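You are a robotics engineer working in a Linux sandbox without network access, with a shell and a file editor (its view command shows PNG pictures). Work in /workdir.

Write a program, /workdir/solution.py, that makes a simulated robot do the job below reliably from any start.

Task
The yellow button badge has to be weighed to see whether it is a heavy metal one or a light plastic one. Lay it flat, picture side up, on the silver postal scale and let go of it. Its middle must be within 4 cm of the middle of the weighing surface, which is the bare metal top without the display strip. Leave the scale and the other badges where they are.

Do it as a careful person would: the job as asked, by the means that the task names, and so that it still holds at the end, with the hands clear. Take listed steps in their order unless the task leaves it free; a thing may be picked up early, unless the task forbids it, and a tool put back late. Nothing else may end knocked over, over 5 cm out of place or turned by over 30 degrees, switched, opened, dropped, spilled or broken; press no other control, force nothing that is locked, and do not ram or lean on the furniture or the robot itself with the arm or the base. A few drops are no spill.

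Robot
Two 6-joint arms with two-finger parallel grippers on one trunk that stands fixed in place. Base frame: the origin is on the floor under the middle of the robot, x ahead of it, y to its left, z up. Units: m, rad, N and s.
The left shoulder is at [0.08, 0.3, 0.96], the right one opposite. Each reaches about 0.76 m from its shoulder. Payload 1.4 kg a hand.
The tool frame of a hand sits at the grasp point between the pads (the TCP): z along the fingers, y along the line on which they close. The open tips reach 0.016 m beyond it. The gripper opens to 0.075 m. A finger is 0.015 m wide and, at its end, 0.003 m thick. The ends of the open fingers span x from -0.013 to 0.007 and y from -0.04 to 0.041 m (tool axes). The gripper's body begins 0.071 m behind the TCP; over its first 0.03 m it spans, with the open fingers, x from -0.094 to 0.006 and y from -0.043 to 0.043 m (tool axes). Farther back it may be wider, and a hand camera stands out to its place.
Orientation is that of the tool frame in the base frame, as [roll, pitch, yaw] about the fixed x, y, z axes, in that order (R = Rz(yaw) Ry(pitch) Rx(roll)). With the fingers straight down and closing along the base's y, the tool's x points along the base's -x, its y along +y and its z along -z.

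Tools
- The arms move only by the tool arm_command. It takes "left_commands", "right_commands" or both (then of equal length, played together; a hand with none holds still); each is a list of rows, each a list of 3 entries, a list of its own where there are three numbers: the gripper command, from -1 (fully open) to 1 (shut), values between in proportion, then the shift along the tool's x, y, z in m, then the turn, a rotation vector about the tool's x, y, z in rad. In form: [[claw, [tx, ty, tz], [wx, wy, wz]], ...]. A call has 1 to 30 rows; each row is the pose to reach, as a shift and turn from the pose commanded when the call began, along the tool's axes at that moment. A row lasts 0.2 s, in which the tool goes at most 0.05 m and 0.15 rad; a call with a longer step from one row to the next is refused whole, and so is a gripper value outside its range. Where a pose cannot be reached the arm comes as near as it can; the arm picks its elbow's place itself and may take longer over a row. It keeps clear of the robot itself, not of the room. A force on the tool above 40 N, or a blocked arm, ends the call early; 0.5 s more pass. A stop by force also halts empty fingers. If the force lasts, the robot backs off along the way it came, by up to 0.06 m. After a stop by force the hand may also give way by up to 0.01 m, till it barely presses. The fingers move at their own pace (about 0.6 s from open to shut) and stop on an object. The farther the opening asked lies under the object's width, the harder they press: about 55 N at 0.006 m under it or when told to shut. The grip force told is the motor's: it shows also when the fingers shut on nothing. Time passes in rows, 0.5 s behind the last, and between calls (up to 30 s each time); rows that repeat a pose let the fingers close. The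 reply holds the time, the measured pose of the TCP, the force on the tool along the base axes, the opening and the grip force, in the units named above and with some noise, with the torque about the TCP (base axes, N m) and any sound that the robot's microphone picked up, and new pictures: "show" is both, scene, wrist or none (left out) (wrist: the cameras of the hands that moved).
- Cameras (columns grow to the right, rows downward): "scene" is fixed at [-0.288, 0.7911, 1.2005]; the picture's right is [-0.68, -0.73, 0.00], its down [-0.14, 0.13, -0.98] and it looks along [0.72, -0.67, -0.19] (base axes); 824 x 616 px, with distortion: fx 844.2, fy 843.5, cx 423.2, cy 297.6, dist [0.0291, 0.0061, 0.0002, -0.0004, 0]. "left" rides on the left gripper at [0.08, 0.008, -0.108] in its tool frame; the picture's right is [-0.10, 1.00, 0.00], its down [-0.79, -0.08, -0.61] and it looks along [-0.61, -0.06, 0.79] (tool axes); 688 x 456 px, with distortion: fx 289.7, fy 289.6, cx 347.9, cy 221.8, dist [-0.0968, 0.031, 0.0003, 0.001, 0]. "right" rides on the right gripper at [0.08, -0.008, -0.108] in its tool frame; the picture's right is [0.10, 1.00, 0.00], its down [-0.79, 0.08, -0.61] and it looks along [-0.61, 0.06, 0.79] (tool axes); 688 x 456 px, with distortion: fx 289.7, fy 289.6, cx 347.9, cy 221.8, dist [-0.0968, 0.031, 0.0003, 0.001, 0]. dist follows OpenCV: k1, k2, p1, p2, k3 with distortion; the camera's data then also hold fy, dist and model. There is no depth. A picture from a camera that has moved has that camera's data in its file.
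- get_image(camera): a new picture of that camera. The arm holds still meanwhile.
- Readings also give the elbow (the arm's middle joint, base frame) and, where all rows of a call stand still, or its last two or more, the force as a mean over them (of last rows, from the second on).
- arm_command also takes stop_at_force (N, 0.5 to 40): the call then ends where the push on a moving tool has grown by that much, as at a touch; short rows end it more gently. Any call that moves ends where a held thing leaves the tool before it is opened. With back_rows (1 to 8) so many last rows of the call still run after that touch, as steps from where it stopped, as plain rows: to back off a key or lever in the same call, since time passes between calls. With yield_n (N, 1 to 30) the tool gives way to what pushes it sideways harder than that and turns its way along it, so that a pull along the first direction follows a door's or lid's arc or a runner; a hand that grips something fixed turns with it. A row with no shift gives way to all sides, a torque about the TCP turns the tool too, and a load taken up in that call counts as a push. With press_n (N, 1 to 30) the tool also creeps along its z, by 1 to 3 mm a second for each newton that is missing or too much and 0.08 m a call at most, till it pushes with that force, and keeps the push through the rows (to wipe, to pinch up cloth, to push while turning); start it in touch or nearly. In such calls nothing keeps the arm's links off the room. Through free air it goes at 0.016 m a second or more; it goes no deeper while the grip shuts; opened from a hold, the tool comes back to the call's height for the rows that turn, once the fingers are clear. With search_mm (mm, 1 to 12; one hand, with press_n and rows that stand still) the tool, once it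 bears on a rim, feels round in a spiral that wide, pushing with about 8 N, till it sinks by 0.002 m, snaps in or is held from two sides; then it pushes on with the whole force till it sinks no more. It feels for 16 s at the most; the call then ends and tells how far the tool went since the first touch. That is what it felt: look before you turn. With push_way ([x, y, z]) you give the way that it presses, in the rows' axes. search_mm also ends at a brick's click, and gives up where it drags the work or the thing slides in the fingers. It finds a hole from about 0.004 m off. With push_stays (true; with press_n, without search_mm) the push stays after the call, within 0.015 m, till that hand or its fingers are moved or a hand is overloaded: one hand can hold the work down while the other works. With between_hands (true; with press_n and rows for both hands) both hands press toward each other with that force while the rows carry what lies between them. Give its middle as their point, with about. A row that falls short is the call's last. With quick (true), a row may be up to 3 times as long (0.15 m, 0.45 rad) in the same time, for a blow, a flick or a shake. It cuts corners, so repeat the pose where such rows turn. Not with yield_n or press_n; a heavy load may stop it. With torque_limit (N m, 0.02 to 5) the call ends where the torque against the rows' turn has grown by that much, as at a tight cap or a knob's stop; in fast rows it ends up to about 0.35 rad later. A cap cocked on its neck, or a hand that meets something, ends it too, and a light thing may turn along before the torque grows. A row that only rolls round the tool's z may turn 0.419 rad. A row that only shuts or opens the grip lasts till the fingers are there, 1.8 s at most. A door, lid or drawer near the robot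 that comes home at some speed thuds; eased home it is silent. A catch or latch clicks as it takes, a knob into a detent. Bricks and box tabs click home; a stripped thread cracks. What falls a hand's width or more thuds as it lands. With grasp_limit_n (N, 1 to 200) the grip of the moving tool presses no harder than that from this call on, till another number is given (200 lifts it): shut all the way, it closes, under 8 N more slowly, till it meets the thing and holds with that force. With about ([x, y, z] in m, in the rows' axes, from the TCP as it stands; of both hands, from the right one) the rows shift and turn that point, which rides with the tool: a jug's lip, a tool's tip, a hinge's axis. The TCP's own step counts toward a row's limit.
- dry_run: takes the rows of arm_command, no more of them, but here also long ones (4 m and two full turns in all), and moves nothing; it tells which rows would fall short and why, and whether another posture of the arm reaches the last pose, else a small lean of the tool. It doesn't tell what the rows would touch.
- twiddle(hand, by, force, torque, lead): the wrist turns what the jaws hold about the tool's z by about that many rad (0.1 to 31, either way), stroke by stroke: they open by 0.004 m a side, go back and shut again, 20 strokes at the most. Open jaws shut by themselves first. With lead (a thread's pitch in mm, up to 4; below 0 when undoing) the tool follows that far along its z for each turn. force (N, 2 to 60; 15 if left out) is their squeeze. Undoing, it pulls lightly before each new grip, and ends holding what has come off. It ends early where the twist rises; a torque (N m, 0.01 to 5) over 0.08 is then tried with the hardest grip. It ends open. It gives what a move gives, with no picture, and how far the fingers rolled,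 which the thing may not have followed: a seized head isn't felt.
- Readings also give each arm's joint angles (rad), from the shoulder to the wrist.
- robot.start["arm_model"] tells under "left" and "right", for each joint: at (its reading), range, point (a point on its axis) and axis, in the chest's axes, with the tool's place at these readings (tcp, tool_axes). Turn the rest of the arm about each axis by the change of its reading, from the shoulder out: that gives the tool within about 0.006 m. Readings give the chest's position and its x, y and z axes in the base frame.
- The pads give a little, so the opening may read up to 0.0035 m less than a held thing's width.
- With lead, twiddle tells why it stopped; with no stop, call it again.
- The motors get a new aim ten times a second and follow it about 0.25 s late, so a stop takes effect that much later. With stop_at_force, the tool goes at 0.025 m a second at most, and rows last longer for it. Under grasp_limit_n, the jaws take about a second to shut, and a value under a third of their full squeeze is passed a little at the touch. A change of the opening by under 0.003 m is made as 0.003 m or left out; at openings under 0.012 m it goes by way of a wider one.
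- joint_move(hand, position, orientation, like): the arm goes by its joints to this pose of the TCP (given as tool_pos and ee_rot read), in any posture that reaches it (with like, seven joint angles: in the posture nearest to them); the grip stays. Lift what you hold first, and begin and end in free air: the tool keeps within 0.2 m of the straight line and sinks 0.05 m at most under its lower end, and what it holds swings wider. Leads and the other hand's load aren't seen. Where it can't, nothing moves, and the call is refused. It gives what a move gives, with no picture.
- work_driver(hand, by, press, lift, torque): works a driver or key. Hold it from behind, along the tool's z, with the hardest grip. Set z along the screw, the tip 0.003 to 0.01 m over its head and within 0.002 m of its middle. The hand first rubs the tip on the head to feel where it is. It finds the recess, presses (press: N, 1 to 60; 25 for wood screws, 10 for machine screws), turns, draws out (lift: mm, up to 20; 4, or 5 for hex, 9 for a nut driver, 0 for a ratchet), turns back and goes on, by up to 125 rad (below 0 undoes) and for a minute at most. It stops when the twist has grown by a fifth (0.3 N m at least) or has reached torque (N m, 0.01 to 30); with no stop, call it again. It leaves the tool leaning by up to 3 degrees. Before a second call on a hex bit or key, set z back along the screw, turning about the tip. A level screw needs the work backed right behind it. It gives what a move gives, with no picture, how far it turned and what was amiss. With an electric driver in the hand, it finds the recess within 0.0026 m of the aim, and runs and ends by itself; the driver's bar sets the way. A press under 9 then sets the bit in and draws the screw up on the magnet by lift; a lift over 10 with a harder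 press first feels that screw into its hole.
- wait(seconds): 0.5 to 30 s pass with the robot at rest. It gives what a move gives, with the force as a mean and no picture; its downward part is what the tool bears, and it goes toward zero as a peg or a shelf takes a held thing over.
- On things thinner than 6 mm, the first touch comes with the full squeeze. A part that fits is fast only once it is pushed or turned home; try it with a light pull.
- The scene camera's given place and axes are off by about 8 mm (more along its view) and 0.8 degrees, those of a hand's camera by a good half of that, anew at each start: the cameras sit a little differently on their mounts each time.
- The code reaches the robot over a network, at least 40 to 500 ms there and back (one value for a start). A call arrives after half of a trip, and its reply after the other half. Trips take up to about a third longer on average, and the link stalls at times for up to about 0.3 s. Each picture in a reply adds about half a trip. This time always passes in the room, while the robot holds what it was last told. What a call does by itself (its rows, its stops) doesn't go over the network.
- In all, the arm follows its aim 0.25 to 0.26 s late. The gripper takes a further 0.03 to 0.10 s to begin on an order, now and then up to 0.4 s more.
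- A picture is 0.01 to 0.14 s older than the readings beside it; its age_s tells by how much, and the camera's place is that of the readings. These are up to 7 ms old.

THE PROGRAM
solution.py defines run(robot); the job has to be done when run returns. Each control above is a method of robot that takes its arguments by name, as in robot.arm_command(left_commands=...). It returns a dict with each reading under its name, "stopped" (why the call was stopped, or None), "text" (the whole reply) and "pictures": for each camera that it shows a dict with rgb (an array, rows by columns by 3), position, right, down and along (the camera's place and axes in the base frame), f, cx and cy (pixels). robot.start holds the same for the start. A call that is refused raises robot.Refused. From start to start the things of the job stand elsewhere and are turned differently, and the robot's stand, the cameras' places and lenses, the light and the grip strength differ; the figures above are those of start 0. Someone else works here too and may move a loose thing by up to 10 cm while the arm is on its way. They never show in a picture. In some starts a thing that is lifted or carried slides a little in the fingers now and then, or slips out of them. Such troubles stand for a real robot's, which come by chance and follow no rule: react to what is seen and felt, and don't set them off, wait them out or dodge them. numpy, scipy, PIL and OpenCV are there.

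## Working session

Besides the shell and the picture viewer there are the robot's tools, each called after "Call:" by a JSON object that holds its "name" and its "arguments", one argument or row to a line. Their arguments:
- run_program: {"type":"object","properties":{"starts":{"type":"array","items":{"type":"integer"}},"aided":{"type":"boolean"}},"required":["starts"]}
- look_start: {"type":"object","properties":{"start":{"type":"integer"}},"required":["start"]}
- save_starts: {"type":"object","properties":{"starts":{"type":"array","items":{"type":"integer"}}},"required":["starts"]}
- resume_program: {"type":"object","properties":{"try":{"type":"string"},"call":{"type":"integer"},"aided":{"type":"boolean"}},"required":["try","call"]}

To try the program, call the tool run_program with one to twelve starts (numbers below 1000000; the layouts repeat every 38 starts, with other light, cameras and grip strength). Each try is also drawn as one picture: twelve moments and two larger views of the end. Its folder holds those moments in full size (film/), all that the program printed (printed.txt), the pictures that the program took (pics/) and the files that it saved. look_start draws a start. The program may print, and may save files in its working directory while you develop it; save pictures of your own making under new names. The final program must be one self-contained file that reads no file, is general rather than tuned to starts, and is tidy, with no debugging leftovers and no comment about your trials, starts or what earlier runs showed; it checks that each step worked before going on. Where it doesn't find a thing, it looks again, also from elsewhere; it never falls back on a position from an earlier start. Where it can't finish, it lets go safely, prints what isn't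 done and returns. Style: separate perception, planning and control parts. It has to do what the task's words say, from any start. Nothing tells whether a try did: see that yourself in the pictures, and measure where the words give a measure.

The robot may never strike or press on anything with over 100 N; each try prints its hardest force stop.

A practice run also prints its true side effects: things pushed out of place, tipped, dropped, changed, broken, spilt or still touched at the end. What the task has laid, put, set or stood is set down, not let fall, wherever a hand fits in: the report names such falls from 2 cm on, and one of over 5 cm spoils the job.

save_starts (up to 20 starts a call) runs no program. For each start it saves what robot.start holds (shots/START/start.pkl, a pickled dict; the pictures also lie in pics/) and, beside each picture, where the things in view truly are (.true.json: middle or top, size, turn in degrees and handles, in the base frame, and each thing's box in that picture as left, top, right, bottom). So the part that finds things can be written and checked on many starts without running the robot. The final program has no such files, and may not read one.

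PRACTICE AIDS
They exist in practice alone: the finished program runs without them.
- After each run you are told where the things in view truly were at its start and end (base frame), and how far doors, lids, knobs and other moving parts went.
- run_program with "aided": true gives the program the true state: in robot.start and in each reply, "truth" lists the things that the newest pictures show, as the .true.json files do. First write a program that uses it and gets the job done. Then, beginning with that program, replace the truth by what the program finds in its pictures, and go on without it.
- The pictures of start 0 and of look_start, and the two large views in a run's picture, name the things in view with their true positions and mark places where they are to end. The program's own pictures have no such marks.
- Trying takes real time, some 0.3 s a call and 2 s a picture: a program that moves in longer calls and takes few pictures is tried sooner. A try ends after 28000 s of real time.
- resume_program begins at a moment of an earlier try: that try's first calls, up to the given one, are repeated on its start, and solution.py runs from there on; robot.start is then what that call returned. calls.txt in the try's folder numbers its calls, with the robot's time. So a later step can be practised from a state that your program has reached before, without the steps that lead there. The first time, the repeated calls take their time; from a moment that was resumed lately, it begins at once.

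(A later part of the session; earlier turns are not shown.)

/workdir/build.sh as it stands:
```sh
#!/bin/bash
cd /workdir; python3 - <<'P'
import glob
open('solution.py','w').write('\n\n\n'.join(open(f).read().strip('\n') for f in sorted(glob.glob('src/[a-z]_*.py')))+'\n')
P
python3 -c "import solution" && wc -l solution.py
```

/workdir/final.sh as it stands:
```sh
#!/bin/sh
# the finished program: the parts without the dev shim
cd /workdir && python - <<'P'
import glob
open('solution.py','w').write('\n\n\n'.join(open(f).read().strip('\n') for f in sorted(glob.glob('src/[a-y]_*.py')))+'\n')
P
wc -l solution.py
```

```bash
cd /workdir && cat src/c_badge.py
```

```text
# ---------------------------------------------------------------------------
# Perception: the badge
# ---------------------------------------------------------------------------

@dataclass
class Sighting:
    """A yellow disc in one picture: its foot as its size puts it, its axes, and the share of its outline that fits."""
    view: View
    foot: np.ndarray
    axes: np.ndarray
    match: float

    @property
    def ray(self):
        return unit(self.foot - self.view.pose.place)

    def miss(self, point):
        """The part of a point's offset from the sighting that lies across the line of sight."""
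        offset = point - self.foot
        return offset - self.ray * (offset @ self.ray)

    def weight(self):
        """Inverse covariance of the foot: its bearing is known far better than its range."""
        distance = np.linalg.norm(self.foot - self.view.pose.place)
        along = np.outer(self.ray, self.ray)
        range_doubt = (0.003 + 0.15 * distance ** 2) / min(1.0, 2 * -self.ray[2]) ** 2
        return (np.eye(3) - along) / (0.0005 + 0.005 * distance) ** 2 + along / range_doubt ** 2


def badge_outline(view, foot, axes):
    """Points on a badge's outline, in its own axes, with their normals in the picture."""
    ring = bearing(np.linspace(0, 2 * np.pi, 60, endpoint=False))
    body = np.vstack([radius * ring + height * UP for radius, height in BADGE_PROFILE])
    pixels = view.project(foot + body @ axes.T)
    hull = cv2.convexHull(np.float32(pixels), returnPoints=False)[:, 0]
    normals = unit(np.roll(pixels[hull], -1, 0) - np.roll(pixels[hull], 1, 0))[:, ::-1] * [1, -1]
    normals *= np.sign(np.sum(normals * (pixels[hull] - pixels.mean(0))))
    return body[hull], normals


def yellow_edges(view, pixels, normals, reach):
    """How far outside each outline pixel the yellow ends; NaN where it shows no edge."""
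    steps = np.arange(reach + 3, -reach - 1.01, -0.25)
    probes = np.float32(pixels[:, None] + steps[:, None] * normals[:, None])
    blue = cv2.remap(np.exp(view.tint[..., 1]), probes, None, cv2.INTER_LINEAR, borderValue=1)
    covered = cv2.remap(np.float32(view.hidden), probes, None, cv2.INTER_NEAREST, borderValue=1)[:, 8:].any(1)
    yellowness = 1 - blue / blue[:, :5].mean(1, keepdims=True)
    level = 0.45 * yellowness.max(1, keepdims=True)
    first = np.maximum((yellowness > level).argmax(1), 1)[:, None]
    before, after = (np.take_along_axis(yellowness, first + k, 1) for k in (-1, 0))
    offset = steps[first] + 0.25 * (after - level) / np.maximum(after - before, 1e-6)
    return np.where((level[:, 0] > 0.1) & (first[:, 0] > 5) & ~covered, offset[:, 0], np.nan)


def fit_badge(view, foot, axes):
    """Lay the outline of a badge with these axes on the yellow in a picture; None if it doesn't fit."""
    match = 0.0
    for share in (0.35, 0.2, 0.1, 0.1):
        if not view.shows(foot):
            return None
        body, normals = badge_outline(view, foot, axes)
        pixels = view.project(foot + body @ axes.T)
        offset = yellow_edges(view, pixels, normals, max(2.0, round(share * np.ptp(pixels, axis=0).min())))
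        found = np.isfinite(offset)
        if found.sum() < 12:
            return None
        edges = (pixels + offset[:, None] * normals)[found]
        # The print and the sheen on the dome blur the far edge; the rim's foot is sharp.
        trust = np.where(body[found, 2] < BADGE_HEIGHT / 2, 1.0, 0.4)

        def misses(place):
            return trust * np.sum((view.project(place + body[found] @ axes.T) - edges) * normals[found], 1)

        fit = least_squares(misses, foot, loss="cauchy", f_scale=0.6, x_scale=0.001)
        foot, match = fit.x, np.sum(np.abs(fit.fun) < 1.0) / len(body)
    return Sighting(view, foot, axes, match) if match > 0.55 else None


def yellow_patches(view):
    """Pixels of each patch that is far yellower than wood."""
    yellow = (view.tint[..., 1] < -1.3) & (view.tint[..., 0] > -0.5) & ~view.hidden & (view.rgb[..., 0] > 30)
    count, labels = cv2.connectedComponents(cv2.morphologyEx(np.uint8(yellow), cv2.MORPH_CLOSE, np.ones((3, 3))))
    patches = [np.argwhere(labels == k)[:, ::-1] for k in range(1, count)]
    return [patch for patch in patches if len(patch) >= 25]


def sight_badges(view, axes):
    """Every yellow disc in a picture that has the shape of a badge with these axes."""
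    sightings = []
    for patch in yellow_patches(view):
        rays = view.rays(patch)
        ray = unit(rays.mean(0))
        if ray[2] < -0.1:
            width = np.ptp(rays @ unit(np.cross(ray, axes[:, 2])))
            middle = view.pose.place + ray * 2 * BADGE_RADIUS / width
            sightings.append(fit_badge(view, middle - BADGE_HEIGHT / 2 * axes[:, 2], axes))
    return list(filter(None, sightings))


def triangulate(sightings, height=0.0, height_doubt=np.inf):
    """The foot that suits these sightings best, and what is known of its height."""
    weights = [sighting.weight() for sighting in sightings] + [np.outer(UP, UP) / height_doubt ** 2]
    feet = [sighting.foot for sighting in sightings] + [height * UP]
    return np.linalg.solve(sum(weights), sum(weight @ foot for weight, foot in zip(weights, feet)))


def agrees(sighting, foot):
    distance = np.linalg.norm(foot - sighting.view.pose.place)
    return np.linalg.norm(sighting.miss(foot)) < 0.018 and np.linalg.norm(sighting.foot - foot) < 0.17 * distance


def track_badge(views, axes):
    """The sightings, from two pictures or more, of the yellow badge with these axes that is seen best."""
    sightings = [sighting for view in views for sighting in sight_badges(view, axes)]
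    best = []
    for pair in combinations(sightings, 2):
        foot = triangulate(pair)
        group = [sighting for sighting in sightings if agrees(sighting, foot)]
        if len({id(sighting.view) for sighting in group}) > max(len(best), 1) and on_map(foot):
            best = list({id(sighting.view): sighting for sighting in group}.values())
    return best


def propped_axes(downhill):
    """Axes of a badge that stands on the bench with its rim and leans on the scale's edge."""
    return turn(np.cross(UP, downhill) * PROPPED_TILT)


def find_badge(views, may_be_propped):
    """The sightings of the badge, which is taken to lie level unless a propped one fits clearly better."""
    def fit(sightings):
        return sum(sighting.match for sighting in sightings) / max(len(sightings), 1)

    level = track_badge(views, LEVEL)
    if not may_be_propped or fit(level) > 0.8:
        return level
    tracks = [track_badge(views, propped_axes(way)) for way in bearing(np.arange(8) * np.pi / 4)]
    propped = max(tracks, key=lambda track: len(track) * (fit(track) - 0.5))
    return propped if fit(propped) > fit(level) + 0.12 else level


def sight_near(view, foot, axes, within):
    """The badge in a picture, provided that it is still about where it was; else None."""
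    distance = length(foot - view.pose.place)
    found = filter(None, sight_badges(view, axes) + [fit_badge(view, foot, axes)])
    found = [s for s in found if length(s.miss(foot)) < within and length(s.foot - foot) < 0.25 * distance]
    return min(found, key=lambda sighting: length(sighting.miss(foot)), default=None)


def glimpsed(view, foot):
    """Whether yellow shows at a place, though a finger or a grazing view spoils its outline."""
    if any(length(sighting.foot - foot) < 0.13 for sighting in sight_badges(view, LEVEL)):
        return False
    middle = foot + BADGE_HEIGHT / 2 * UP - view.pose.place
    return any(length(np.cross(unit(view.rays(patch).mean(0)), middle)) < 0.7 * BADGE_RADIUS
               for patch in yellow_patches(view))
```

```bash
cd /workdir && ./build.sh && cat t21.py | head -40
```

```text
1395 solution.py
# per-run analysis with truth: true grasp offset, badge track, other things' moves
from dev import *
import sys,os
def badge_of(o):
    c=[t for t in o.get('truth',[]) if t['name']=='button badge' and not(t['centre'][0]>0.84)]
    return c[0] if c else None
for d in sorted(glob.glob(f'runs/{sys.argv[1]}_start*'),key=lambda d:int(d.split('start')[1])):
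    L=load(os.path.basename(d)); last=None; out=[]; seen={}
    for i,o in enumerate(L):
        if not o.get('pictures'): continue
        b=badge_of(o)
        if b and (last is None or length(np.array(b['centre'])-last)>0.003):
            last=np.array(b['centre']); out.append(f"#{i}:({last[0]:.3f},{last[1]:.3f},{last[2]:.3f}{' t'+str(b['tilt']) if b['tilt'] else ''})")
    print(d.split('/')[1],*out)
    t=open(d+'/dbg.txt').read()
    import re
    print('    ',' '.join(re.findall(r'propped|NONE|off \[[^\]]*\](?=\nwidth)|width \S+|\[short#\d+\]|\[stop#\d+\]|Looking again.*|NUDGE \w+ \S+|CARRY \w+ \S+|\[ .*?sound.*?\]',t)))
```

Call:
{"name": "run_program", "arguments": {
  "starts": [116,117,120,121,123,124,126,128,129,131,132,133],
  "aided": true
}}

```text
start 116: the program ran to its end; ended at 115 s after 72 calls; force stops 0; side effects: none; picture: runs/019_start116/film.png
truly, at the start (base frame, m): button badge middle [0.552, 0.22, 0.883], turned -55.0 degrees; postal scale pan top [0.552, 0.067, 0.898], turned 90.0 degrees; badge blank middle [0.55, 0.37, 0.883], turned 100.0 degrees; badge blank middle [0.55, 0.425, 0.883], turned 50.0 degrees; badge blank middle [0.55, 0.48, 0.883], turned 0.0 degrees; rubber stamp middle [0.62, 0.387, 0.919], turned -90.0 degrees; postal scale middle [0.57, 0.067, 0.889], turned 90.0 degrees; postal scale tare button middle [0.656, 0.122, 0.899], slid to -0.0 (shut 0.0, open 0.002); band shirt middle [0.771, -0.425, 0.885], its own corners [[0.653, -0.285, 0.882], [0.882, -0.284, 0.882], [0.723, -0.371, 0.883], [0.818, -0.371, 0.885]], 33% lying open; open disc mailer middle [0.59, -0.67, 0.888], turned -90.0 degrees
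truly, at the end (base frame, m): button badge middle [0.555, 0.067, 0.901], turned -71.0 degrees; postal scale pan top [0.552, 0.067, 0.898], turned 90.0 degrees; badge blank middle [0.55, 0.37, 0.883], turned 100.0 degrees; badge blank middle [0.55, 0.425, 0.883], turned 50.0 degrees; rubber stamp middle [0.62, 0.387, 0.919], turned -90.0 degrees; badge blank middle [0.55, 0.48, 0.883], turned 0.0 degrees; postal scale middle [0.57, 0.067, 0.889], turned 90.0 degrees; postal scale tare button middle [0.656, 0.122, 0.899], slid to -0.0 (shut 0.0, open 0.002)
truly, parts that move: postal scale tare button slides from 0 (shut) to 2 (open) mm: -0 at the start, -0 to -0 on the way, -0 at the end
Done: the badge lies on the scale.

start 117: the program ran to its end; ended at 122 s after 83 calls; force stops 0; side effects: none; picture: runs/019_start117/film.png
truly, at the start (base frame, m): button badge middle [0.642, 0.068, 0.883], turned 127.0 degrees; postal scale pan top [0.552, -0.167, 0.898], turned 90.0 degrees; postal scale middle [0.57, -0.167, 0.889], turned 90.0 degrees; badge blank middle [0.55, 0.48, 0.883], turned 0.0 degrees; rubber stamp middle [0.62, 0.153, 0.919], turned -90.0 degrees; postal scale tare button middle [0.656, -0.112, 0.899], slid to -0.0 (shut 0.0, open 0.002); band shirt middle [0.771, -0.425, 0.885], its own corners [[0.653, -0.285, 0.882], [0.882, -0.284, 0.882], [0.723, -0.371, 0.883], [0.818, -0.371, 0.885]], 33% lying open; open disc mailer middle [0.59, -0.67, 0.888], turned -90.0 degrees
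truly, at the end (base frame, m): button badge middle [0.564, -0.174, 0.901], turned 61.0 degrees; postal scale pan top [0.552, -0.167, 0.898], turned 90.0 degrees; badge blank middle [0.55, 0.37, 0.883], turned 100.0 degrees; badge blank middle [0.55, 0.425, 0.883], turned 50.0 degrees; postal scale middle [0.57, -0.167, 0.889], turned 90.0 degrees; badge blank middle [0.55, 0.48, 0.883], turned 0.0 degrees; rubber stamp middle [0.62, 0.153, 0.919], turned -90.0 degrees; postal scale tare button middle [0.656, -0.112, 0.899], slid to -0.0 (shut 0.0, open 0.002)
truly, parts that move: postal scale tare button slides from 0 (shut) to 2 (open) mm: -0 at the start, -0 to -0 on the way, -0 at the end
Done: the badge lies on the scale.

start 120: the program ran to its end; ended at 231 s after 143 calls; force stops 0; side effects: none; picture: runs/019_start120/film.png
truly, at the start (base frame, m): button badge middle [0.644, 0.178, 0.883], turned 167.0 degrees; postal scale pan top [0.707, -0.1, 0.898], turned 90.0 degrees; badge blank middle [0.55, 0.37, 0.883], turned 100.0 degrees; badge blank middle [0.55, 0.425, 0.883], turned 50.0 degrees; badge blank middle [0.55, 0.48, 0.883], turned 0.0 degrees; postal scale middle [0.725, -0.1, 0.889], turned 90.0 degrees; rubber stamp middle [0.775, 0.22, 0.919], turned -90.0 degrees; band shirt middle [0.771, -0.425, 0.885], its own corners [[0.653, -0.285, 0.882], [0.882, -0.284, 0.882], [0.723, -0.371, 0.883], [0.818, -0.371, 0.885]], 33% lying open; open disc mailer middle [0.59, -0.67, 0.888], turned -90.0 degrees
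truly, at the end (base frame, m): button badge middle [0.691, -0.108, 0.901], turned 128.0 degrees; postal scale pan top [0.707, -0.1, 0.898], turned 90.0 degrees; badge blank middle [0.55, 0.37, 0.883], turned 100.0 degrees; badge blank middle [0.55, 0.425, 0.883], turned 50.0 degrees; badge blank middle [0.55, 0.48, 0.883], turned 0.0 degrees
truly, parts that move: postal scale tare button slides from 0 (shut) to 2 (open) mm: -0 at the start, -0 to -0 on the way, -0 at the end
Looking again: the badge is not where it was.
Done: the badge lies on the scale.

start 121: the program ran to its end; ended at 111 s after 72 calls; force stops 0; side effects: none; picture: runs/019_start121/film.png
truly, at the start (base frame, m): button badge middle [0.558, 0.37, 0.883], turned -172.0 degrees; postal scale pan top [0.552, 0.126, 0.898], turned 90.0 degrees; badge blank middle [0.55, 0.53, 0.883], turned 0.0 degrees; badge blank middle [0.55, 0.475, 0.883], turned 50.0 degrees; open disc mailer middle [0.59, -0.62, 0.888], turned -90.0 degrees; band shirt middle [0.771, -0.375, 0.885], its own corners [[0.653, -0.235, 0.882], [0.882, -0.234, 0.882], [0.723, -0.321, 0.883], [0.818, -0.321, 0.885]], 33% lying open; badge blank middle [0.55, 0.42, 0.883], turned 100.0 degrees; rubber stamp middle [0.62, 0.446, 0.919], turned -90.0 degrees; open disc mailer flap middle [0.692, -0.62, 0.978], turned to 105.0 degrees (shut 0.0, open 115.0)
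truly, at the end (base frame, m): button badge middle [0.553, 0.13, 0.901], turned -140.0 degrees; postal scale pan top [0.552, 0.126, 0.898], turned 90.0 degrees; badge blank middle [0.55, 0.42, 0.883], turned 100.0 degrees; badge blank middle [0.55, 0.475, 0.883], turned 50.0 degrees; postal scale middle [0.57, 0.126, 0.889], turned 90.0 degrees; rubber stamp middle [0.62, 0.446, 0.919], turned -90.0 degrees; badge blank middle [0.55, 0.53, 0.883], turned 0.0 degrees; postal scale tare button middle [0.656, 0.181, 0.899], slid to -0.0 (shut 0.0, open 0.002)
truly, parts that move: open disc mailer flap turns from 0 (shut) to 115 (open) degrees: 105 at the start, 105 to 105 on the way, 105 at the end; postal scale tare button slides from 0 (shut) to 2 (open) mm: -0 at the start, -0 to -0 on the way, -0 at the end; badge press lever turns from -62 (shut) to 0 (open) degrees: -62 at the start, -62 to -62 on the way, -62 at the end
Done: the badge lies on the scale.

start 123: the program ran to its end; ended at 113 s after 73 calls; force stops 0; side effects: none; picture: runs/019_start123/film.png
truly, at the start (base frame, m): button badge middle [0.597, 0.058, 0.883], turned 25.0 degrees; postal scale pan top [0.509, -0.15, 0.898], turned 90.0 degrees; badge blank middle [0.55, 0.32, 0.883], turned 100.0 degrees; badge blank middle [0.55, 0.375, 0.883], turned 50.0 degrees; postal scale middle [0.527, -0.15, 0.889], turned 90.0 degrees; badge blank middle [0.55, 0.43, 0.883], turned 0.0 degrees; rubber stamp middle [0.577, 0.17, 0.919], turned -90.0 degrees; postal scale tare button middle [0.613, -0.095, 0.899], slid to -0.0 (shut 0.0, open 0.002); band shirt middle [0.771, -0.475, 0.885], its own corners [[0.653, -0.335, 0.882], [0.882, -0.334, 0.882], [0.723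, -0.421, 0.883], [0.818, -0.421, 0.885]], 33% lying open
truly, at the end (base frame, m): button badge middle [0.502, -0.156, 0.901], turned 1.0 degrees; postal scale pan top [0.509, -0.15, 0.898], turned 90.0 degrees; badge blank middle [0.55, 0.32, 0.883], turned 100.0 degrees; badge blank middle [0.55, 0.375, 0.883], turned 50.0 degrees; postal scale middle [0.527, -0.15, 0.889], turned 90.0 degrees; badge blank middle [0.55, 0.43, 0.883], turned 0.0 degrees; rubber stamp middle [0.577, 0.17, 0.919], turned -90.0 degrees; postal scale tare button middle [0.613, -0.095, 0.899], slid to -0.0 (shut 0.0, open 0.002)
truly, parts that move: postal scale tare button slides from 0 (shut) to 2 (open) mm: -0 at the start, -0 to -0 on the way, -0 at the end
Done: the badge lies on the scale.

start 124: the program ran to its end; ended at 108 s after 69 calls; force stops 0; side effects: none; picture: runs/019_start124/film.png
truly, at the start (base frame, m): button badge middle [0.535, 0.22, 0.883], turned -178.0 degrees; postal scale pan top [0.552, -0.005, 0.898], turned 90.0 degrees; badge blank middle [0.55, 0.37, 0.883], turned 100.0 degrees; badge blank middle [0.55, 0.425, 0.883], turned 50.0 degrees; rubber stamp middle [0.62, 0.315, 0.919], turned -90.0 degrees; badge blank middle [0.55, 0.48, 0.883], turned 0.0 degrees; postal scale middle [0.57, -0.005, 0.889], turned 90.0 degrees; postal scale tare button middle [0.656, 0.05, 0.899], slid to -0.0 (shut 0.0, open 0.002); band shirt middle [0.771, -0.425, 0.885], its own corners [[0.653, -0.285, 0.882], [0.882, -0.284, 0.882], [0.723, -0.371, 0.883], [0.818, -0.371, 0.885]], 33% lying open; open disc mailer middle [0.59, -0.67, 0.888], turned -90.0 degrees
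truly, at the end (base frame, m): button badge middle [0.55, -0.002, 0.901], turned 160.0 degrees; postal scale pan top [0.552, -0.005, 0.898], turned 90.0 degrees; badge blank middle [0.55, 0.37, 0.883], turned 100.0 degrees; badge blank middle [0.55, 0.425, 0.883], turned 50.0 degrees; rubber stamp middle [0.62, 0.315, 0.919], turned -90.0 degrees; badge blank middle [0.55, 0.48, 0.883], turned 0.0 degrees; postal scale middle [0.57, -0.005, 0.889], turned 90.0 degrees; postal scale tare button middle [0.656, 0.05, 0.899], slid to -0.0 (shut 0.0, open 0.002)
truly, parts that move: postal scale tare button slides from 0 (shut) to 2 (open) mm: -0 at the start, -0 to -0 on the way, -0 at the end
Done: the badge lies on the scale.

start 126: the program ran to its end; ended at 118 s after 74 calls; force stops 0; side effects: none; picture: runs/019_start126/film.png
truly, at the start (base frame, m): button badge middle [0.609, 0.23, 0.883], turned 136.0 degrees; postal scale pan top [0.552, 0.003, 0.898], turned 90.0 degrees; badge blank middle [0.55, 0.37, 0.883], turned 100.0 degrees; badge blank middle [0.55, 0.425, 0.883], turned 50.0 degrees; rubber stamp middle [0.62, 0.323, 0.919], turned -90.0 degrees; badge blank middle [0.55, 0.48, 0.883], turned 0.0 degrees; postal scale middle [0.57, 0.003, 0.889], turned 90.0 degrees; postal scale tare button middle [0.656, 0.058, 0.899], slid to -0.0 (shut 0.0, open 0.002); band shirt middle [0.771, -0.425, 0.885], its own corners [[0.653, -0.285, 0.882], [0.882, -0.284, 0.882], [0.723, -0.371, 0.883], [0.818, -0.371, 0.885]], 33% lying open; open disc mailer middle [0.59, -0.67, 0.888], turned -90.0 degrees
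truly, at the end (base frame, m): button badge middle [0.554, 0.001, 0.901], turned 74.0 degrees; postal scale pan top [0.552, 0.003, 0.898], turned 90.0 degrees; badge blank middle [0.55, 0.37, 0.883], turned 100.0 degrees; badge blank middle [0.55, 0.425, 0.883], turned 50.0 degrees; rubber stamp middle [0.62, 0.323, 0.919], turned -90.0 degrees; badge blank middle [0.55, 0.48, 0.883], turned 0.0 degrees; postal scale middle [0.57, 0.003, 0.889], turned 90.0 degrees; postal scale tare button middle [0.656, 0.058, 0.899], slid to -0.0 (shut 0.0, open 0.002)
truly, parts that move: postal scale tare button slides from 0 (shut) to 2 (open) mm: -0 at the start, -0 to -0 on the way, -0 at the end
Done: the badge lies on the scale.

start 128: the program ran to its end; ended at 157 s after 99 calls; force stops 0; side effects: none; picture: runs/019_start128/film.png
truly, at the start (base frame, m): button badge middle [0.522, 0.206, 0.883], turned -30.0 degrees; postal scale pan top [0.511, -0.1, 0.898], turned 90.0 degrees; rubber stamp middle [0.579, 0.22, 0.919], turned -90.0 degrees; postal scale middle [0.529, -0.1, 0.889], turned 90.0 degrees; badge blank middle [0.55, 0.48, 0.883], turned 0.0 degrees; postal scale tare button middle [0.615, -0.045, 0.899], slid to -0.0 (shut 0.0, open 0.002); band shirt middle [0.771, -0.425, 0.885], its own corners [[0.653, -0.285, 0.882], [0.882, -0.284, 0.882], [0.723, -0.371, 0.883], [0.818, -0.371, 0.885]], 33% lying open; open disc mailer middle [0.59, -0.67, 0.888], turned -90.0 degrees
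truly, at the end (base frame, m): button badge middle [0.508, -0.101, 0.901], turned -69.0 degrees; postal scale pan top [0.511, -0.1, 0.898], turned 90.0 degrees; badge blank middle [0.55, 0.37, 0.883], turned 100.0 degrees; rubber stamp middle [0.579, 0.22, 0.919], turned -90.0 degrees; badge blank middle [0.55, 0.425, 0.883], turned 50.0 degrees; postal scale middle [0.529, -0.1, 0.889], turned 90.0 degrees; badge blank middle [0.55, 0.48, 0.883], turned 0.0 degrees; postal scale tare button middle [0.615, -0.045, 0.899], slid to -0.0 (shut 0.0, open 0.002)
truly, parts that move: postal scale tare button slides from 0 (shut) to 2 (open) mm: -0 at the start, -0 to -0 on the way, -0 at the end
Looking again: the badge is not where it was.
Done: the badge lies on the scale.

start 129: the program ran to its end; ended at 117 s after 77 calls; force stops 0; side effects: none; picture: runs/019_start129/film.png
truly, at the start (base frame, m): button badge middle [0.551, 0.063, 0.883], turned -165.0 degrees; postal scale pan top [0.657, -0.1, 0.898], turned 90.0 degrees; badge blank middle [0.6, 0.48, 0.883], turned 0.0 degrees; rubber stamp middle [0.725, 0.22, 0.919], turned -90.0 degrees; postal scale middle [0.675, -0.1, 0.889], turned 90.0 degrees; open disc mailer middle [0.64, -0.67, 0.888], turned -90.0 degrees; band shirt middle [0.821, -0.425, 0.885], its own corners [[0.703, -0.285, 0.882], [0.932, -0.284, 0.882], [0.773, -0.371, 0.883], [0.868, -0.371, 0.885]], 33% lying open; postal scale tare button middle [0.761, -0.045, 0.899], slid to -0.0 (shut 0.0, open 0.002)
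truly, at the end (base frame, m): button badge middle [0.658, -0.096, 0.901], turned -179.0 degrees; postal scale pan top [0.657, -0.1, 0.898], turned 90.0 degrees; badge blank middle [0.6, 0.37, 0.883], turned 100.0 degrees; badge blank middle [0.6, 0.425, 0.883], turned 50.0 degrees; badge blank middle [0.6, 0.48, 0.883], turned 0.0 degrees; rubber stamp middle [0.725, 0.22, 0.919], turned -90.0 degrees; postal scale middle [0.675, -0.1, 0.889], turned 90.0 degrees
truly, parts that move: postal scale tare button slides from 0 (shut) to 2 (open) mm: -0 at the start, -0 to -0 on the way, -0 at the end
Done: the badge lies on the scale.

start 131: the program ran to its end; ended at 110 s after 68 calls; force stops 0; side effects: none; picture: runs/019_start131/film.png
truly, at the start (base frame, m): button badge middle [0.5, 0.269, 0.883], turned 55.0 degrees; postal scale pan top [0.552, 0.085, 0.898], turned 90.0 degrees; badge blank middle [0.55, 0.425, 0.883], turned 50.0 degrees; badge blank middle [0.55, 0.37, 0.883], turned 100.0 degrees; band shirt middle [0.771, -0.425, 0.885], its own corners [[0.653, -0.285, 0.882], [0.882, -0.284, 0.882], [0.723, -0.371, 0.883], [0.818, -0.371, 0.885]], 33% lying open; postal scale middle [0.57, 0.085, 0.889], turned 90.0 degrees; open disc mailer middle [0.59, -0.67, 0.888], turned -90.0 degrees; rubber stamp middle [0.62, 0.405, 0.919], turned -90.0 degrees
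truly, at the end (base frame, m): button badge middle [0.552, 0.082, 0.901], turned 35.0 degrees; postal scale pan top [0.552, 0.085, 0.898], turned 90.0 degrees; badge blank middle [0.55, 0.37, 0.883], turned 100.0 degrees; badge blank middle [0.55, 0.425, 0.883], turned 50.0 degrees; rubber stamp middle [0.62, 0.405, 0.919], turned -90.0 degrees; badge blank middle [0.55, 0.48, 0.883], turned 0.0 degrees; postal scale middle [0.57, 0.085, 0.889], turned 90.0 degrees; postal scale tare button middle [0.656, 0.14, 0.899], slid to -0.0 (shut 0.0, open 0.002)
truly, parts that move: postal scale tare button slides from 0 (shut) to 2 (open) mm: -0 at the start, -0 to -0 on the way, -0 at the end
Done: the badge lies on the scale.

start 132: the program ran to its end; ended at 108 s after 69 calls; force stops 0; side effects: none; picture: runs/019_start132/film.png
truly, at the start (base frame, m): button badge middle [0.581, 0.289, 0.883], turned -100.0 degrees; postal scale pan top [0.602, 0.011, 0.898], turned 90.0 degrees; badge blank middle [0.6, 0.37, 0.883], turned 100.0 degrees; badge blank middle [0.6, 0.425, 0.883], turned 50.0 degrees; badge blank middle [0.6, 0.48, 0.883], turned 0.0 degrees; rubber stamp middle [0.67, 0.331, 0.919], turned -90.0 degrees; postal scale middle [0.62, 0.011, 0.889], turned 90.0 degrees; postal scale tare button middle [0.706, 0.066, 0.899], slid to -0.0 (shut 0.0, open 0.002); band shirt middle [0.821, -0.425, 0.885], its own corners [[0.703, -0.285, 0.882], [0.932, -0.284, 0.882], [0.773, -0.371, 0.883], [0.868, -0.371, 0.885]], 33% lying open; open disc mailer middle [0.64, -0.67, 0.888], turned -90.0 degrees
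truly, at the end (base frame, m): button badge middle [0.597, 0.015, 0.901], turned -126.0 degrees; postal scale pan top [0.602, 0.011, 0.898], turned 90.0 degrees; badge blank middle [0.6, 0.37, 0.883], turned 100.0 degrees; badge blank middle [0.6, 0.425, 0.883], turned 50.0 degrees; rubber stamp middle [0.67, 0.331, 0.919], turned -90.0 degrees; badge blank middle [0.6, 0.48, 0.883], turned 0.0 degrees; postal scale middle [0.62, 0.011, 0.889], turned 90.0 degrees
truly, parts that move: postal scale tare button slides from 0 (shut) to 2 (open) mm: -0 at the start, -0 to -0 on the way, -0 at the end; badge press lever turns from -62 (shut) to 0 (open) degrees: -62 at the start, -62 to -62 on the way, -62 at the end
Done: the badge lies on the scale.

start 133: the program ran to its end; ended at 124 s after 69 calls; force stops 0; side effects: none; picture: runs/019_start133/film.png
truly, at the start (base frame, m): button badge middle [0.481, 0.309, 0.883], turned 80.0 degrees; postal scale pan top [0.552, 0.087, 0.898], turned 90.0 degrees; badge blank middle [0.55, 0.48, 0.883], turned 0.0 degrees; badge blank middle [0.55, 0.425, 0.883], turned 50.0 degrees; band shirt middle [0.771, -0.425, 0.885], its own corners [[0.653, -0.285, 0.882], [0.882, -0.284, 0.882], [0.723, -0.371, 0.883], [0.818, -0.371, 0.885]], 33% lying open; badge blank middle [0.55, 0.37, 0.883], turned 100.0 degrees; open disc mailer middle [0.59, -0.67, 0.888], turned -90.0 degrees; postal scale middle [0.57, 0.087, 0.889], turned 90.0 degrees; rubber stamp middle [0.62, 0.407, 0.919], turned -90.0 degrees
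truly, at the end (base frame, m): button badge middle [0.554, 0.092, 0.901], turned 55.0 degrees; postal scale pan top [0.552, 0.087, 0.898], turned 90.0 degrees; badge blank middle [0.55, 0.37, 0.883], turned 100.0 degrees; badge blank middle [0.55, 0.425, 0.883], turned 50.0 degrees; rubber stamp middle [0.62, 0.407, 0.919], turned -90.0 degrees; badge blank middle [0.55, 0.48, 0.883], turned 0.0 degrees; postal scale middle [0.57, 0.087, 0.889], turned 90.0 degrees; postal scale tare button middle [0.656, 0.142, 0.899], slid to -0.0 (shut 0.0, open 0.002)
truly, parts that move: postal scale tare button slides from 0 (shut) to 2 (open) mm: -0 at the start, -0 to -0 on the way, -0 at the end; badge press lever turns from -62 (shut) to 0 (open) degrees: -62 at the start, -62 to -62 on the way, -62 at the end
Done: the badge lies on the scale.
```

```bash
cd /workdir && ./final.sh && cat src/b_camera.py src/d_bench.py
```

```text
1354 solution.py
# ---------------------------------------------------------------------------
# Perception: cameras
# ---------------------------------------------------------------------------

class View:
    """A picture with its lens and the best known pose of its camera."""

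    def __init__(self, picture):
        self.rgb = np.asarray(picture["rgb"], np.uint8)
        self.matrix = np.array([[picture["f"], 0, picture["cx"]],
                                [0, picture.get("fy", picture["f"]), picture["cy"]], [0, 0, 1.0]])
        self.focal = float(picture["f"])
        self.lens = np.array(picture.get("dist", np.zeros(5)), float)
        axes = np.column_stack([picture["right"], picture["down"], picture["along"]])
        self.pose = Pose(np.array(picture["position"], float), Rotation.from_matrix(axes).as_matrix())
        self.hidden = np.zeros(self.rgb.shape[:2], bool)
        # Green and blue relative to red, as logarithms, which shade leaves alone.
        log = np.log(cv2.GaussianBlur(self.rgb.astype(np.float32), (0, 0), 0.7) + 4)
        self.tint = log[..., 1:] - log[..., :1]

    def project(self, points):
        """Pixels of points in the base frame; far outside for those behind the lens."""
        local = (np.asarray(points) - self.pose.place) @ self.pose.axes
        depth = np.maximum(local[..., 2], 1e-3)
        x, y = np.clip(local[..., 0] / depth, -3, 3), np.clip(local[..., 1] / depth, -3, 3)
        k1, k2, p1, p2, k3 = self.lens
        r2 = x * x + y * y
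        radial = 1 + r2 * (k1 + r2 * (k2 + r2 * k3))
        u = x * radial + 2 * p1 * x * y + p2 * (r2 + 2 * x * x)
        v = y * radial + 2 * p2 * x * y + p1 * (r2 + 2 * y * y)
        return np.stack([u, v], -1) * np.diag(self.matrix)[:2] + self.matrix[:2, 2]

    def shows(self, point):
        """Whether a point lies within the picture, at a working distance."""
        pixel, depth = self.project(point), (point - self.pose.place) @ self.pose.axes[:, 2]
        return 0.05 < depth < 2.0 and np.all((pixel >= 0) & (pixel < self.rgb.shape[1::-1]))

    def local_rays(self, pixels):
        pixels = np.array(pixels, float).reshape(-1, 1, 2)
        ideal = cv2.undistortPointsIter(pixels, self.matrix, self.lens, None, None, (3, 30, 1e-9))[:, 0]
        return unit(np.column_stack([ideal, np.ones(len(ideal))]))

    def rays(self, pixels):
        return self.local_rays(pixels) @ self.pose.axes.T

    def layer(self, image):
        """An image made ready for sampling: NaN where the camera's own hand is in the way."""
        layer = image.astype(np.float32)
        layer[self.hidden] = np.nan
        return layer

    def sample(self, layer, points):
        """Values of a layer at a two-dimensional array of points; NaN out of sight."""
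        return cv2.remap(layer, np.float32(self.project(points)), None, cv2.INTER_LINEAR, borderValue=(np.nan,) * 4)


def finger_corners(sign, opening):
    """Corners of one finger, in tool axes."""
    corners = [(0.007, 0.0, 0.016), (0.007, 0.003, 0.016), (-0.003, 0.0, 0.016), (-0.003, 0.003, 0.016),
               (0.003, 0.0, -0.062), (0.003, 0.032, -0.062), (-0.055, 0.0, -0.045), (-0.055, 0.024, -0.045)]
    return np.array([(x, sign * (opening / 2 + y), z) for x, y, z in corners])


def hand_outline(view, tool, opening):
    """Mask of the pixels that the camera's own hand covers."""
    body = [(0.004, y, z) for y in (-0.05, 0.05) for z in (-0.06, -0.12)]
    mask = np.zeros(view.rgb.shape[:2], np.uint8)
    for part in (finger_corners(1, opening), finger_corners(-1, opening), body):
        cv2.fillConvexPoly(mask, cv2.convexHull(view.project(tool.apply(part)).astype(np.int32)), 1)
    return cv2.dilate(mask, cv2.getStructuringElement(cv2.MORPH_ELLIPSE, (13, 13))) > 0


def edge_planes(view):
    """Normal (camera axes) and length of the plane through each straight edge of the room."""
    grey = cv2.cvtColor(view.rgb, cv2.COLOR_RGB2GRAY) / 255.0
    found = cv2.createLineSegmentDetector().detect(np.uint8(np.clip(306 * grey ** 0.6, 0, 255)))[0]
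    if found is None:
        return np.zeros((0, 3)), np.zeros(0)
    start, end = found[:, 0, :2], found[:, 0, 2:]
    share = np.linspace(0, 1, 5)[:, None, None]
    along = start * share + end * (1 - share)
    near_hand = ndimage.binary_dilation(view.hidden, iterations=6)
    covered = ndimage.map_coordinates(near_hand, [along[..., 1], along[..., 0]], order=0, mode="nearest")
    normals = np.cross(view.local_rays(start), view.local_rays(end))
    keep = (covered.mean(0) < 0.7) & (np.linalg.norm(end - start, axis=1) > 14)
    return unit(normals[keep]), np.linalg.norm(normals[keep], axis=1) * view.focal


def align_with_room(view, doubt):
    """Camera axes under which the room's edges run level, square and plumb.

    doubt is the expected error (rad) of the axes that the view has now.
    """
    normals, lengths = edge_planes(view)
    axes = view.pose.axes
    for width in np.geomspace(max(2 * doubt, 0.7 * DEG), 0.6 * DEG, 12):
        turned = normals @ axes.T
        nearest = np.abs(turned).argmin(1)
        miss = turned[np.arange(len(turned)), nearest]
        spread = np.hypot(width, 0.4 / lengths)
        weight = lengths / 15 * np.exp(-0.5 * (miss / spread) ** 2) / spread ** 2
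        slope = np.cross(turned, np.eye(3)[nearest])
        strayed = turn_vector(axes @ view.pose.axes.T)
        step = np.linalg.solve((slope.T * weight) @ slope + np.eye(3) / doubt ** 2,
                               (slope.T * weight) @ miss + strayed / doubt ** 2)
        axes = turn(-step) @ axes
    return axes


def fingertip_outline(sign):
    """Points along the end of an open finger as its camera sees it, in tool axes."""
    corners = np.array([(0.0065, 0.0063, -0.002), (0.0065, 0.0031, 0.0155), (0.0065, 0.0003, 0.0155),
                        (-0.0037, 0.0, 0.0155), (-0.0161, 0.0, 0.001)])
    counts = (16, 5, 6, 12)
    points = np.vstack([np.linspace(a, b, n, endpoint=False) for a, b, n in zip(corners, corners[1:], counts)])
    return (points + [0, FULL_OPENING / 2, 0]) * [1, sign, 1]


def find_outline(gradients, outline, reach):
    """Shift (pixels) that lays a dark thing's outline best on the summed gradients."""
    tangent = unit(np.gradient(outline, axis=0))
    outward = tangent[:, ::-1] * [1, -1]
    outward *= np.sign(np.sum(outward * (outline - outline.mean(0))))
    steps = np.linspace(-reach, reach, 81)
    shifts = np.stack(np.meshgrid(steps, steps), -1).reshape(-1, 2)
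    found = cv2.remap(gradients, np.float32(shifts[:, None] + outline), None, cv2.INTER_CUBIC)
    return shifts[np.sum(found * outward, axis=(1, 2)).argmax()]


class HandEye:
    """Where a hand and its camera truly point, given what the motors read.

    The camera's seat on the hand comes from the open fingertips in its
    pictures, and the hand's twist against its reading from the room's edges.
    """

    def __init__(self, side, reply):
        self.side = side
        tool, camera = tool_reading(reply, side), View(reply["pictures"][side]).pose
        self.given_seat = Pose(tool.axes.T @ (camera.place - tool.place), tool.axes.T @ camera.axes)
        self.seat = self.given_seat
        self.gradients = np.float32(0)
        self.twist = np.eye(3)
        self.twist_doubt = 2.5 * DEG
        self.calibrate_seat(reply)

    def true_pose(self, read):
        return Pose(read.place, read.axes @ self.twist)

    def read_pose(self, true):
        return Pose(true.place, true.axes @ self.twist.T)

    def view(self, reply):
        """The hand's picture in a reply, with its camera's pose corrected."""
        view, read = View(reply["pictures"][self.side]), tool_reading(reply, self.side)
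        tool = self._seat_camera(view, read)
        view.hidden = hand_outline(view, tool, reply[self.side + "_grip_width"])
        self.twist = read.axes.T @ align_with_room(view, self.twist_doubt) @ self.seat.axes.T
        self.twist_doubt = 1.0 * DEG
        self._seat_camera(view, read)
        return view

    def _seat_camera(self, view, read):
        tool = self.true_pose(read)
        view.pose = Pose(tool.apply(self.seat.place), tool.axes @ self.seat.axes)
        return tool

    def calibrate_seat(self, reply):
        """Add a picture of the fully open fingers; over several, only the fingers' edges add up."""
        if reply[self.side + "_grip_width"] < FULL_OPENING - 0.001:
            return
        view = View(reply["pictures"][self.side])
        red = np.log(cv2.GaussianBlur(view.rgb[..., 0].astype(np.float32), (0, 0), 0.8) + 10)
        gradients = np.dstack(np.gradient(red)[::-1])
        self.gradients = self.gradients + gradients / (np.linalg.norm(gradients, axis=2, keepdims=True) + 0.15)
        span = FULL_OPENING + 2 * TIP_HALF_THICKNESS
        view.pose = self.given_seat
        for reach in (20, 4):
            pixels = [view.project(TIP + [0, sign * span / 2, 0])
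                      + find_outline(self.gradients, view.project(fingertip_outline(sign)), reach) for sign in (-1, 1)]
            rays = view.local_rays(pixels) @ self.given_seat.axes.T
            rays /= np.hypot(rays[:, 0], rays[:, 2])[:, None]
            across = rays[1] - rays[0]
            roll = np.cross(unit(across), [0, 1, 0])
            view.pose = Pose(TIP - turn(roll) @ rays.mean(0) * span / np.linalg.norm(across),
                             turn(roll) @ self.given_seat.axes)
            if np.linalg.norm(roll) > 2.5 * DEG or np.linalg.norm(view.pose.place - self.given_seat.place) > 0.025:
                return
        self.seat = view.pose


# ---------------------------------------------------------------------------
# Perception: the bench
# ---------------------------------------------------------------------------

CELL = 0.004
MAP_CORNER = np.array([0.30, -0.50])
MAP_SHAPE = (150, 290)
MAP_LEVELS = 40


def map_points(height):
    """The middles of the map's cells, at one height."""
    x, y = np.indices(MAP_SHAPE) * CELL + MAP_CORNER[:, None, None]
    return np.dstack([x, y, np.full(MAP_SHAPE, height)])


def on_map(point):
    cell = (point[:2] - MAP_CORNER) / CELL
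    return bool(np.all(cell >= 0) and np.all(cell < MAP_SHAPE))


def slab_distance(pose, size, points, corner=0.0):
    """Level distance of points from a rectangle with round corners; below zero inside."""
    local = np.abs(((points - pose.place) @ pose.axes)[..., :2]) - size / 2 + corner
    return length(np.maximum(local, 0)) + np.minimum(local.max(-1), 0) - corner


class Layers:
    """A picture sorted by what differs from the bench's bare wood."""

    def __init__(self, view, top):
        tints = view.sample(view.layer(view.tint), map_points(top)).reshape(-1, 2)
        tints = tints[np.isfinite(tints[:, 0])]
        wood = np.median(tints[tints[:, 1] <= np.percentile(tints[:, 1], 60)], axis=0)
        self.view = view
        self.covered = view.layer(length((view.tint - wood) * [2, 1]) > 0.27)
        self.grey = view.layer((view.tint - wood)[..., 1] > 0.25)
        self.shade = view.layer(np.log(cv2.GaussianBlur(view.rgb[..., 1].astype(np.float32), (0, 0), 1.0) + 10))


def sample_all(pictures, name, points):
    """One layer of each picture at these points, masked where it is out of sight."""
    return np.ma.masked_invalid([p.view.sample(getattr(p, name), points) for p in pictures])


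def find_bench(pictures, top):
    """Mask of the map's cells behind the bench's front edge, which is where rows of bare wood begin."""
    bare_rows = (sample_all(pictures, "covered", map_points(top + BADGE_HEIGHT / 2)).mean(0) < 0.5).mean(1).filled(0)
    return np.indices(MAP_SHAPE)[0] >= (ndimage.minimum_filter1d(bare_rows, 5, origin=-2) > 0.6).argmax()


def find_scale(pictures, top, on_bench):
    """Pose of the middle of the scale's top, x toward its display; None if it isn't seen.

    It is a grey slab with, on each of its four sides, wood or the bench's edge.
    """
    points = map_points(top + SCALE_HEIGHT)
    grey = sample_all(pictures, "grey", points).mean(0)
    slab, ground = grey.filled(0), np.where(on_bench, (1 - grey).filled(0), 1)
    offsets = np.dstack([*(np.indices((81, 81)) - 40) * CELL, np.zeros((81, 81))])
    behind_edge = ndimage.minimum_filter1d(on_bench, 21, axis=0)

    def share(image, region):
        return cv2.filter2D(np.float32(image), -1, region / region.sum(), borderType=cv2.BORDER_CONSTANT)

    fits = []
    for angle in np.arange(-90, 90, 3) * DEG:
        pose = Pose(np.zeros(3), turn(angle * UP))
        distance = slab_distance(pose, SCALE_SIZE, offsets, SCALE_CORNER)
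        x, y = np.moveaxis((offsets @ pose.axes)[..., :2] / SCALE_SIZE, -1, 0)
        sides = [share(ground, (distance > 0) & (distance < 0.016) & side)
                 for side in (x > abs(y), -x > abs(y), y > abs(x), -y > abs(x))]
        inside = share(slab, (distance < 0) & (distance > -0.03))
        score = (inside + (np.mean(sides, 0) + np.min(sides, 0)) / 2 - 1) * behind_edge
        fits.append((score.max(), angle, np.unravel_index(score.argmax(), MAP_SHAPE)))
    score, angle, cell = max(fits)
    if score < 0.52:
        return None
    poses = [Pose(points[cell], turn((angle + flip) * UP)) for flip in (0, np.pi)]
    return max(poses, key=lambda pose: display_marks(pictures, pose))


def display_marks(pictures, scale):
    """How much fine pattern lies where a scale in this pose has its display and button."""
    along, across = np.meshgrid(np.linspace(-0.009, 0.009, 9), np.linspace(-0.068, 0.068, 60))
    shade = sample_all(pictures, "shade", scale.apply(np.dstack([DISPLAY_OFFSET + along, across, 0 * along])))
    return np.ma.median(np.abs(np.diff(shade, axis=1)), axis=0).filled(0).sum()


def knob_outline_score(picture, feet):
    """How well the outline of a stamp's knob shows above each of these places."""
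    view = picture.view
    radius, height = np.array(STAMP_PROFILE).T
    slope = unit(np.column_stack([np.gradient(height), -np.gradient(radius)]))
    widest = height[radius.argmax()]
    across = unit(np.cross(UP, feet - view.pose.place))
    upward = unit(np.cross(feet + widest * UP - view.pose.place, across))

    def step(point, way):
        return np.abs(view.sample(picture.shade, point + 0.002 * way) - view.sample(picture.shade, point - 0.002 * way))

    def flank(side):
        total = 0.0
        for r, h, (out, up) in zip(radius, height, slope):
            point = feet + min(h, widest) * UP + max(h - widest, 0) * upward + r * side
            over, along = step(point, out * side + up * upward), step(point, out * upward - up * side)
            total = total + (over - along) / (over + along + 0.04)
        return total / len(radius)

    left, right = flank(across), flank(-across)
    wood = 1 - np.mean([view.sample(picture.covered, feet + h * UP) for h in height[:-2]], axis=0)
    return wood * (left + right + 2 * np.minimum(left, right)) / 4


def label_score(pictures, stamp):
    """How well a pale label shows on the near face of a stamp in this pose."""
    def grey(x, ys, z):
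        points = stamp.apply([[(x, y, z) for y in ys]])
        return np.ma.filled(sample_all(pictures, "grey", points).mean(), 0)

    face = -STAMP_SIZE[0] / 2
    return grey(face, np.linspace(-0.022, 0.022, 12), 0.008) - grey(face - 0.012, np.linspace(-0.022, 0.022, 12), 0)


def find_stamps(pictures, top, allowed):
    """Foot pose and footprint of the wood-coloured rubber stamp, and of whatever looks nearly as much like it."""
    feet = map_points(top)
    scores = np.array([knob_outline_score(picture, feet) for picture in pictures])
    seen = np.isfinite(scores)
    outline = (ndimage.maximum_filter(np.nan_to_num(scores), (1, 2, 2)) * seen).sum(0) / np.maximum(seen.sum(0), 3)
    outline *= allowed
    peaks = np.argwhere((outline == ndimage.maximum_filter(outline, 9)) & (outline > max(0.05, outline.max() / 2)))
    fits = []
    for cell in map(tuple, peaks):
        poses = [Pose(feet[cell], turn(angle * UP)) for angle in np.arange(-75, 76, 7.5) * DEG]
        labels = [label_score(pictures, pose) for pose in poses]
        footprint = STAMP_SIZE if max(labels) > 0.3 else np.full(2, STAMP_SIZE.max())
        fits.append((outline[cell] + 0.3 * max(labels), poses[np.argmax(labels)], footprint))
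    likeliest = max((score for score, _, _ in fits), default=0)
    return [(pose, footprint) for score, pose, footprint in fits if score > 0.7 * likeliest]


class Bench:
    """The bench top as the survey shows it: the badge, the scale and all that is in the way."""

    def __init__(self, pictures, top, on_bench, sightings, scale):
        self.top, self.scale = top, scale
        self.pan = scale.apply([-PAN_OFFSET, 0, 0])
        self.badge, self.propped = self._rest_badge(sightings)
        self.badge_axes = propped_axes(self.away_from_scale(self.badge)) if self.propped else LEVEL
        points = map_points(top + BADGE_HEIGHT / 2)
        covered = sample_all(pictures, "covered", points).mean(0)
        beside_scale = self.from_scale(points) > 0.012
        things = (covered > 0.45).filled(False) & on_bench & beside_scale & (length(flat(points - self.badge)) > 0.027)
        things = ndimage.binary_opening(things, np.ones((2, 2)))
        heights = np.maximum(self._hull_heights(pictures, things), self._stamp_heights(pictures, on_bench))
        heights[length(flat(points - scale.apply(TARE_BUTTON))) < 0.014] = SCALE_HEIGHT + CELL
        levels = np.arange(MAP_LEVELS) * CELL
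        self.room = ndimage.distance_transform_edt(heights[..., None] <= levels, sampling=CELL) - CELL / 2
        bare = on_bench & ~np.ma.getmaskarray(covered) & (heights == 0) & (self.from_scale(points) > 0)
        self.bare_around = ndimage.distance_transform_edt(np.pad(bare, 1), sampling=CELL)[1:-1, 1:-1]

    def _rest_badge(self, sightings):
        """The badge's foot on the bench, the scale or the scale's edge, and whether it is propped there."""
        def foot_at(height):
            return flat(triangulate(sightings, self.top + height, 0.003)) + (self.top + height) * UP

        on_bench, on_edge, on_scale = (foot_at(share * SCALE_HEIGHT) for share in (0, 0.5, 1))
        if not np.allclose(sightings[0].axes, LEVEL) and 0 < self.from_scale(on_edge) < 2 * BADGE_RADIUS:
            return on_edge, True
        return on_scale if self.from_scale(on_scale) < BADGE_RADIUS / 2 else on_bench, False

    def _hull_heights(self, pictures, things):
        """A thing reaches no higher than where some picture shows wood behind it."""
        heights, standing = things * 2 * CELL, things
        for height in np.arange(4, MAP_LEVELS, 2) * CELL:
            covered = sample_all(pictures, "covered", map_points(self.top + height))
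            standing = standing & (covered.min(0) > 0.5).filled(False)
            heights[standing] = height
        return heights

    def _stamp_heights(self, pictures, allowed):
        points, heights = map_points(self.top), np.zeros(MAP_SHAPE)
        radius, height = np.max(STAMP_PROFILE, axis=0)
        for pose, footprint in find_stamps(pictures, self.top, allowed & (self.from_scale(points) > 0)):
            heights = np.maximum(heights, (slab_distance(pose, footprint, points) < CELL / 2) * STAMP_BASE_HEIGHT)
            heights[length(points - pose.place) < radius + CELL] = height
        return heights

    def from_scale(self, points):
        return slab_distance(self.scale, SCALE_SIZE, points, SCALE_CORNER)

    def away_from_scale(self, point):
        ways = bearing(np.arange(0, 360, 5) * DEG)
        return ways[self.from_scale(point + 0.01 * ways).argmax()]

    def at_scale_height(self, point):
        return point[2] > self.top + SCALE_HEIGHT / 2

    def way_out(self, spot, room):
        """The slide that leaves a badge on the bench this much room beside the scale."""
        lacking = 0.0 if self.at_scale_height(spot) else BADGE_RADIUS + room - self.from_scale(spot)
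        return max(lacking, 0.0) * self.away_from_scale(spot)

    def clearance(self, points, with_scale=True):
        """Least distance of these points from the things on the bench."""
        points = np.reshape(points, (-1, 3))
        cells = (points - [*MAP_CORNER, self.top]) / CELL
        room = ndimage.map_coordinates(self.room, cells.T, order=1, mode="nearest")
        if with_scale:
            beside, above = self.from_scale(points), points[:, 2] - self.scale.place[2]
            room = np.minimum(room, np.hypot(np.maximum(beside, 0), np.maximum(above, 0)))
        return room.min()

    def bare_at(self, point):
        """How far bare wood reaches all round a place."""
        return ndimage.map_coordinates(self.bare_around, (point[:2, None] - MAP_CORNER[:, None]) / CELL, order=1)[0]

    def bare_spots(self, margin):
        """Places on bare wood with at least this much of it all round, and how much there is."""
        spots, around = map_points(self.top)[::5, ::5], self.bare_around[::5, ::5]
        return spots[around >= margin], around[around >= margin]


def map_bench(views, top):
    """Map the bench from survey pictures; None unless both badge and scale are found.

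    top is the bench's height if that is known; otherwise the badge shows it.
    """
    sightings = find_badge(views, may_be_propped=top is not None)
    if not sightings:
        return None
    badge = triangulate(sightings)
    for sighting in sightings:
        miss = sighting.miss(badge)
        sighting.view.pose, sighting.foot = sighting.view.pose.shifted(miss), sighting.foot + miss
    top = badge[2] if top is None else top
    pictures = [Layers(view, top) for view in views]
    on_bench = find_bench(pictures, top)
    scale = find_scale(pictures, top, on_bench)
    return None if scale is None else Bench(pictures, top, on_bench, sightings, scale)
```

```bash
cd /workdir && cat final.sh; python3 -m pyflakes solution.py 2>&1 | head; awk 'length>120' solution.py | wc -l; grep -n "debug\|truth\|open(\|pickle\|print(\|start [0-9]\|trial" solution.py; wc -l solution.py
```

```text
#!/bin/sh
# the finished program: the parts without the dev shim
cd /workdir && python - <<'P'
import glob
open('solution.py','w').write('\n\n\n'.join(open(f).read().strip('\n') for f in sorted(glob.glob('src/[a-y]_*.py')))+'\n')
P
wc -l solution.py
python3.13: No module named pyflakes
0
1348:                print(f"Looking again: {setback}.")
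1354:    print(f"Not done: the badge is not on the scale; {reason}." if reason else "Done: the badge lies on the scale.")
1354 solution.py
```

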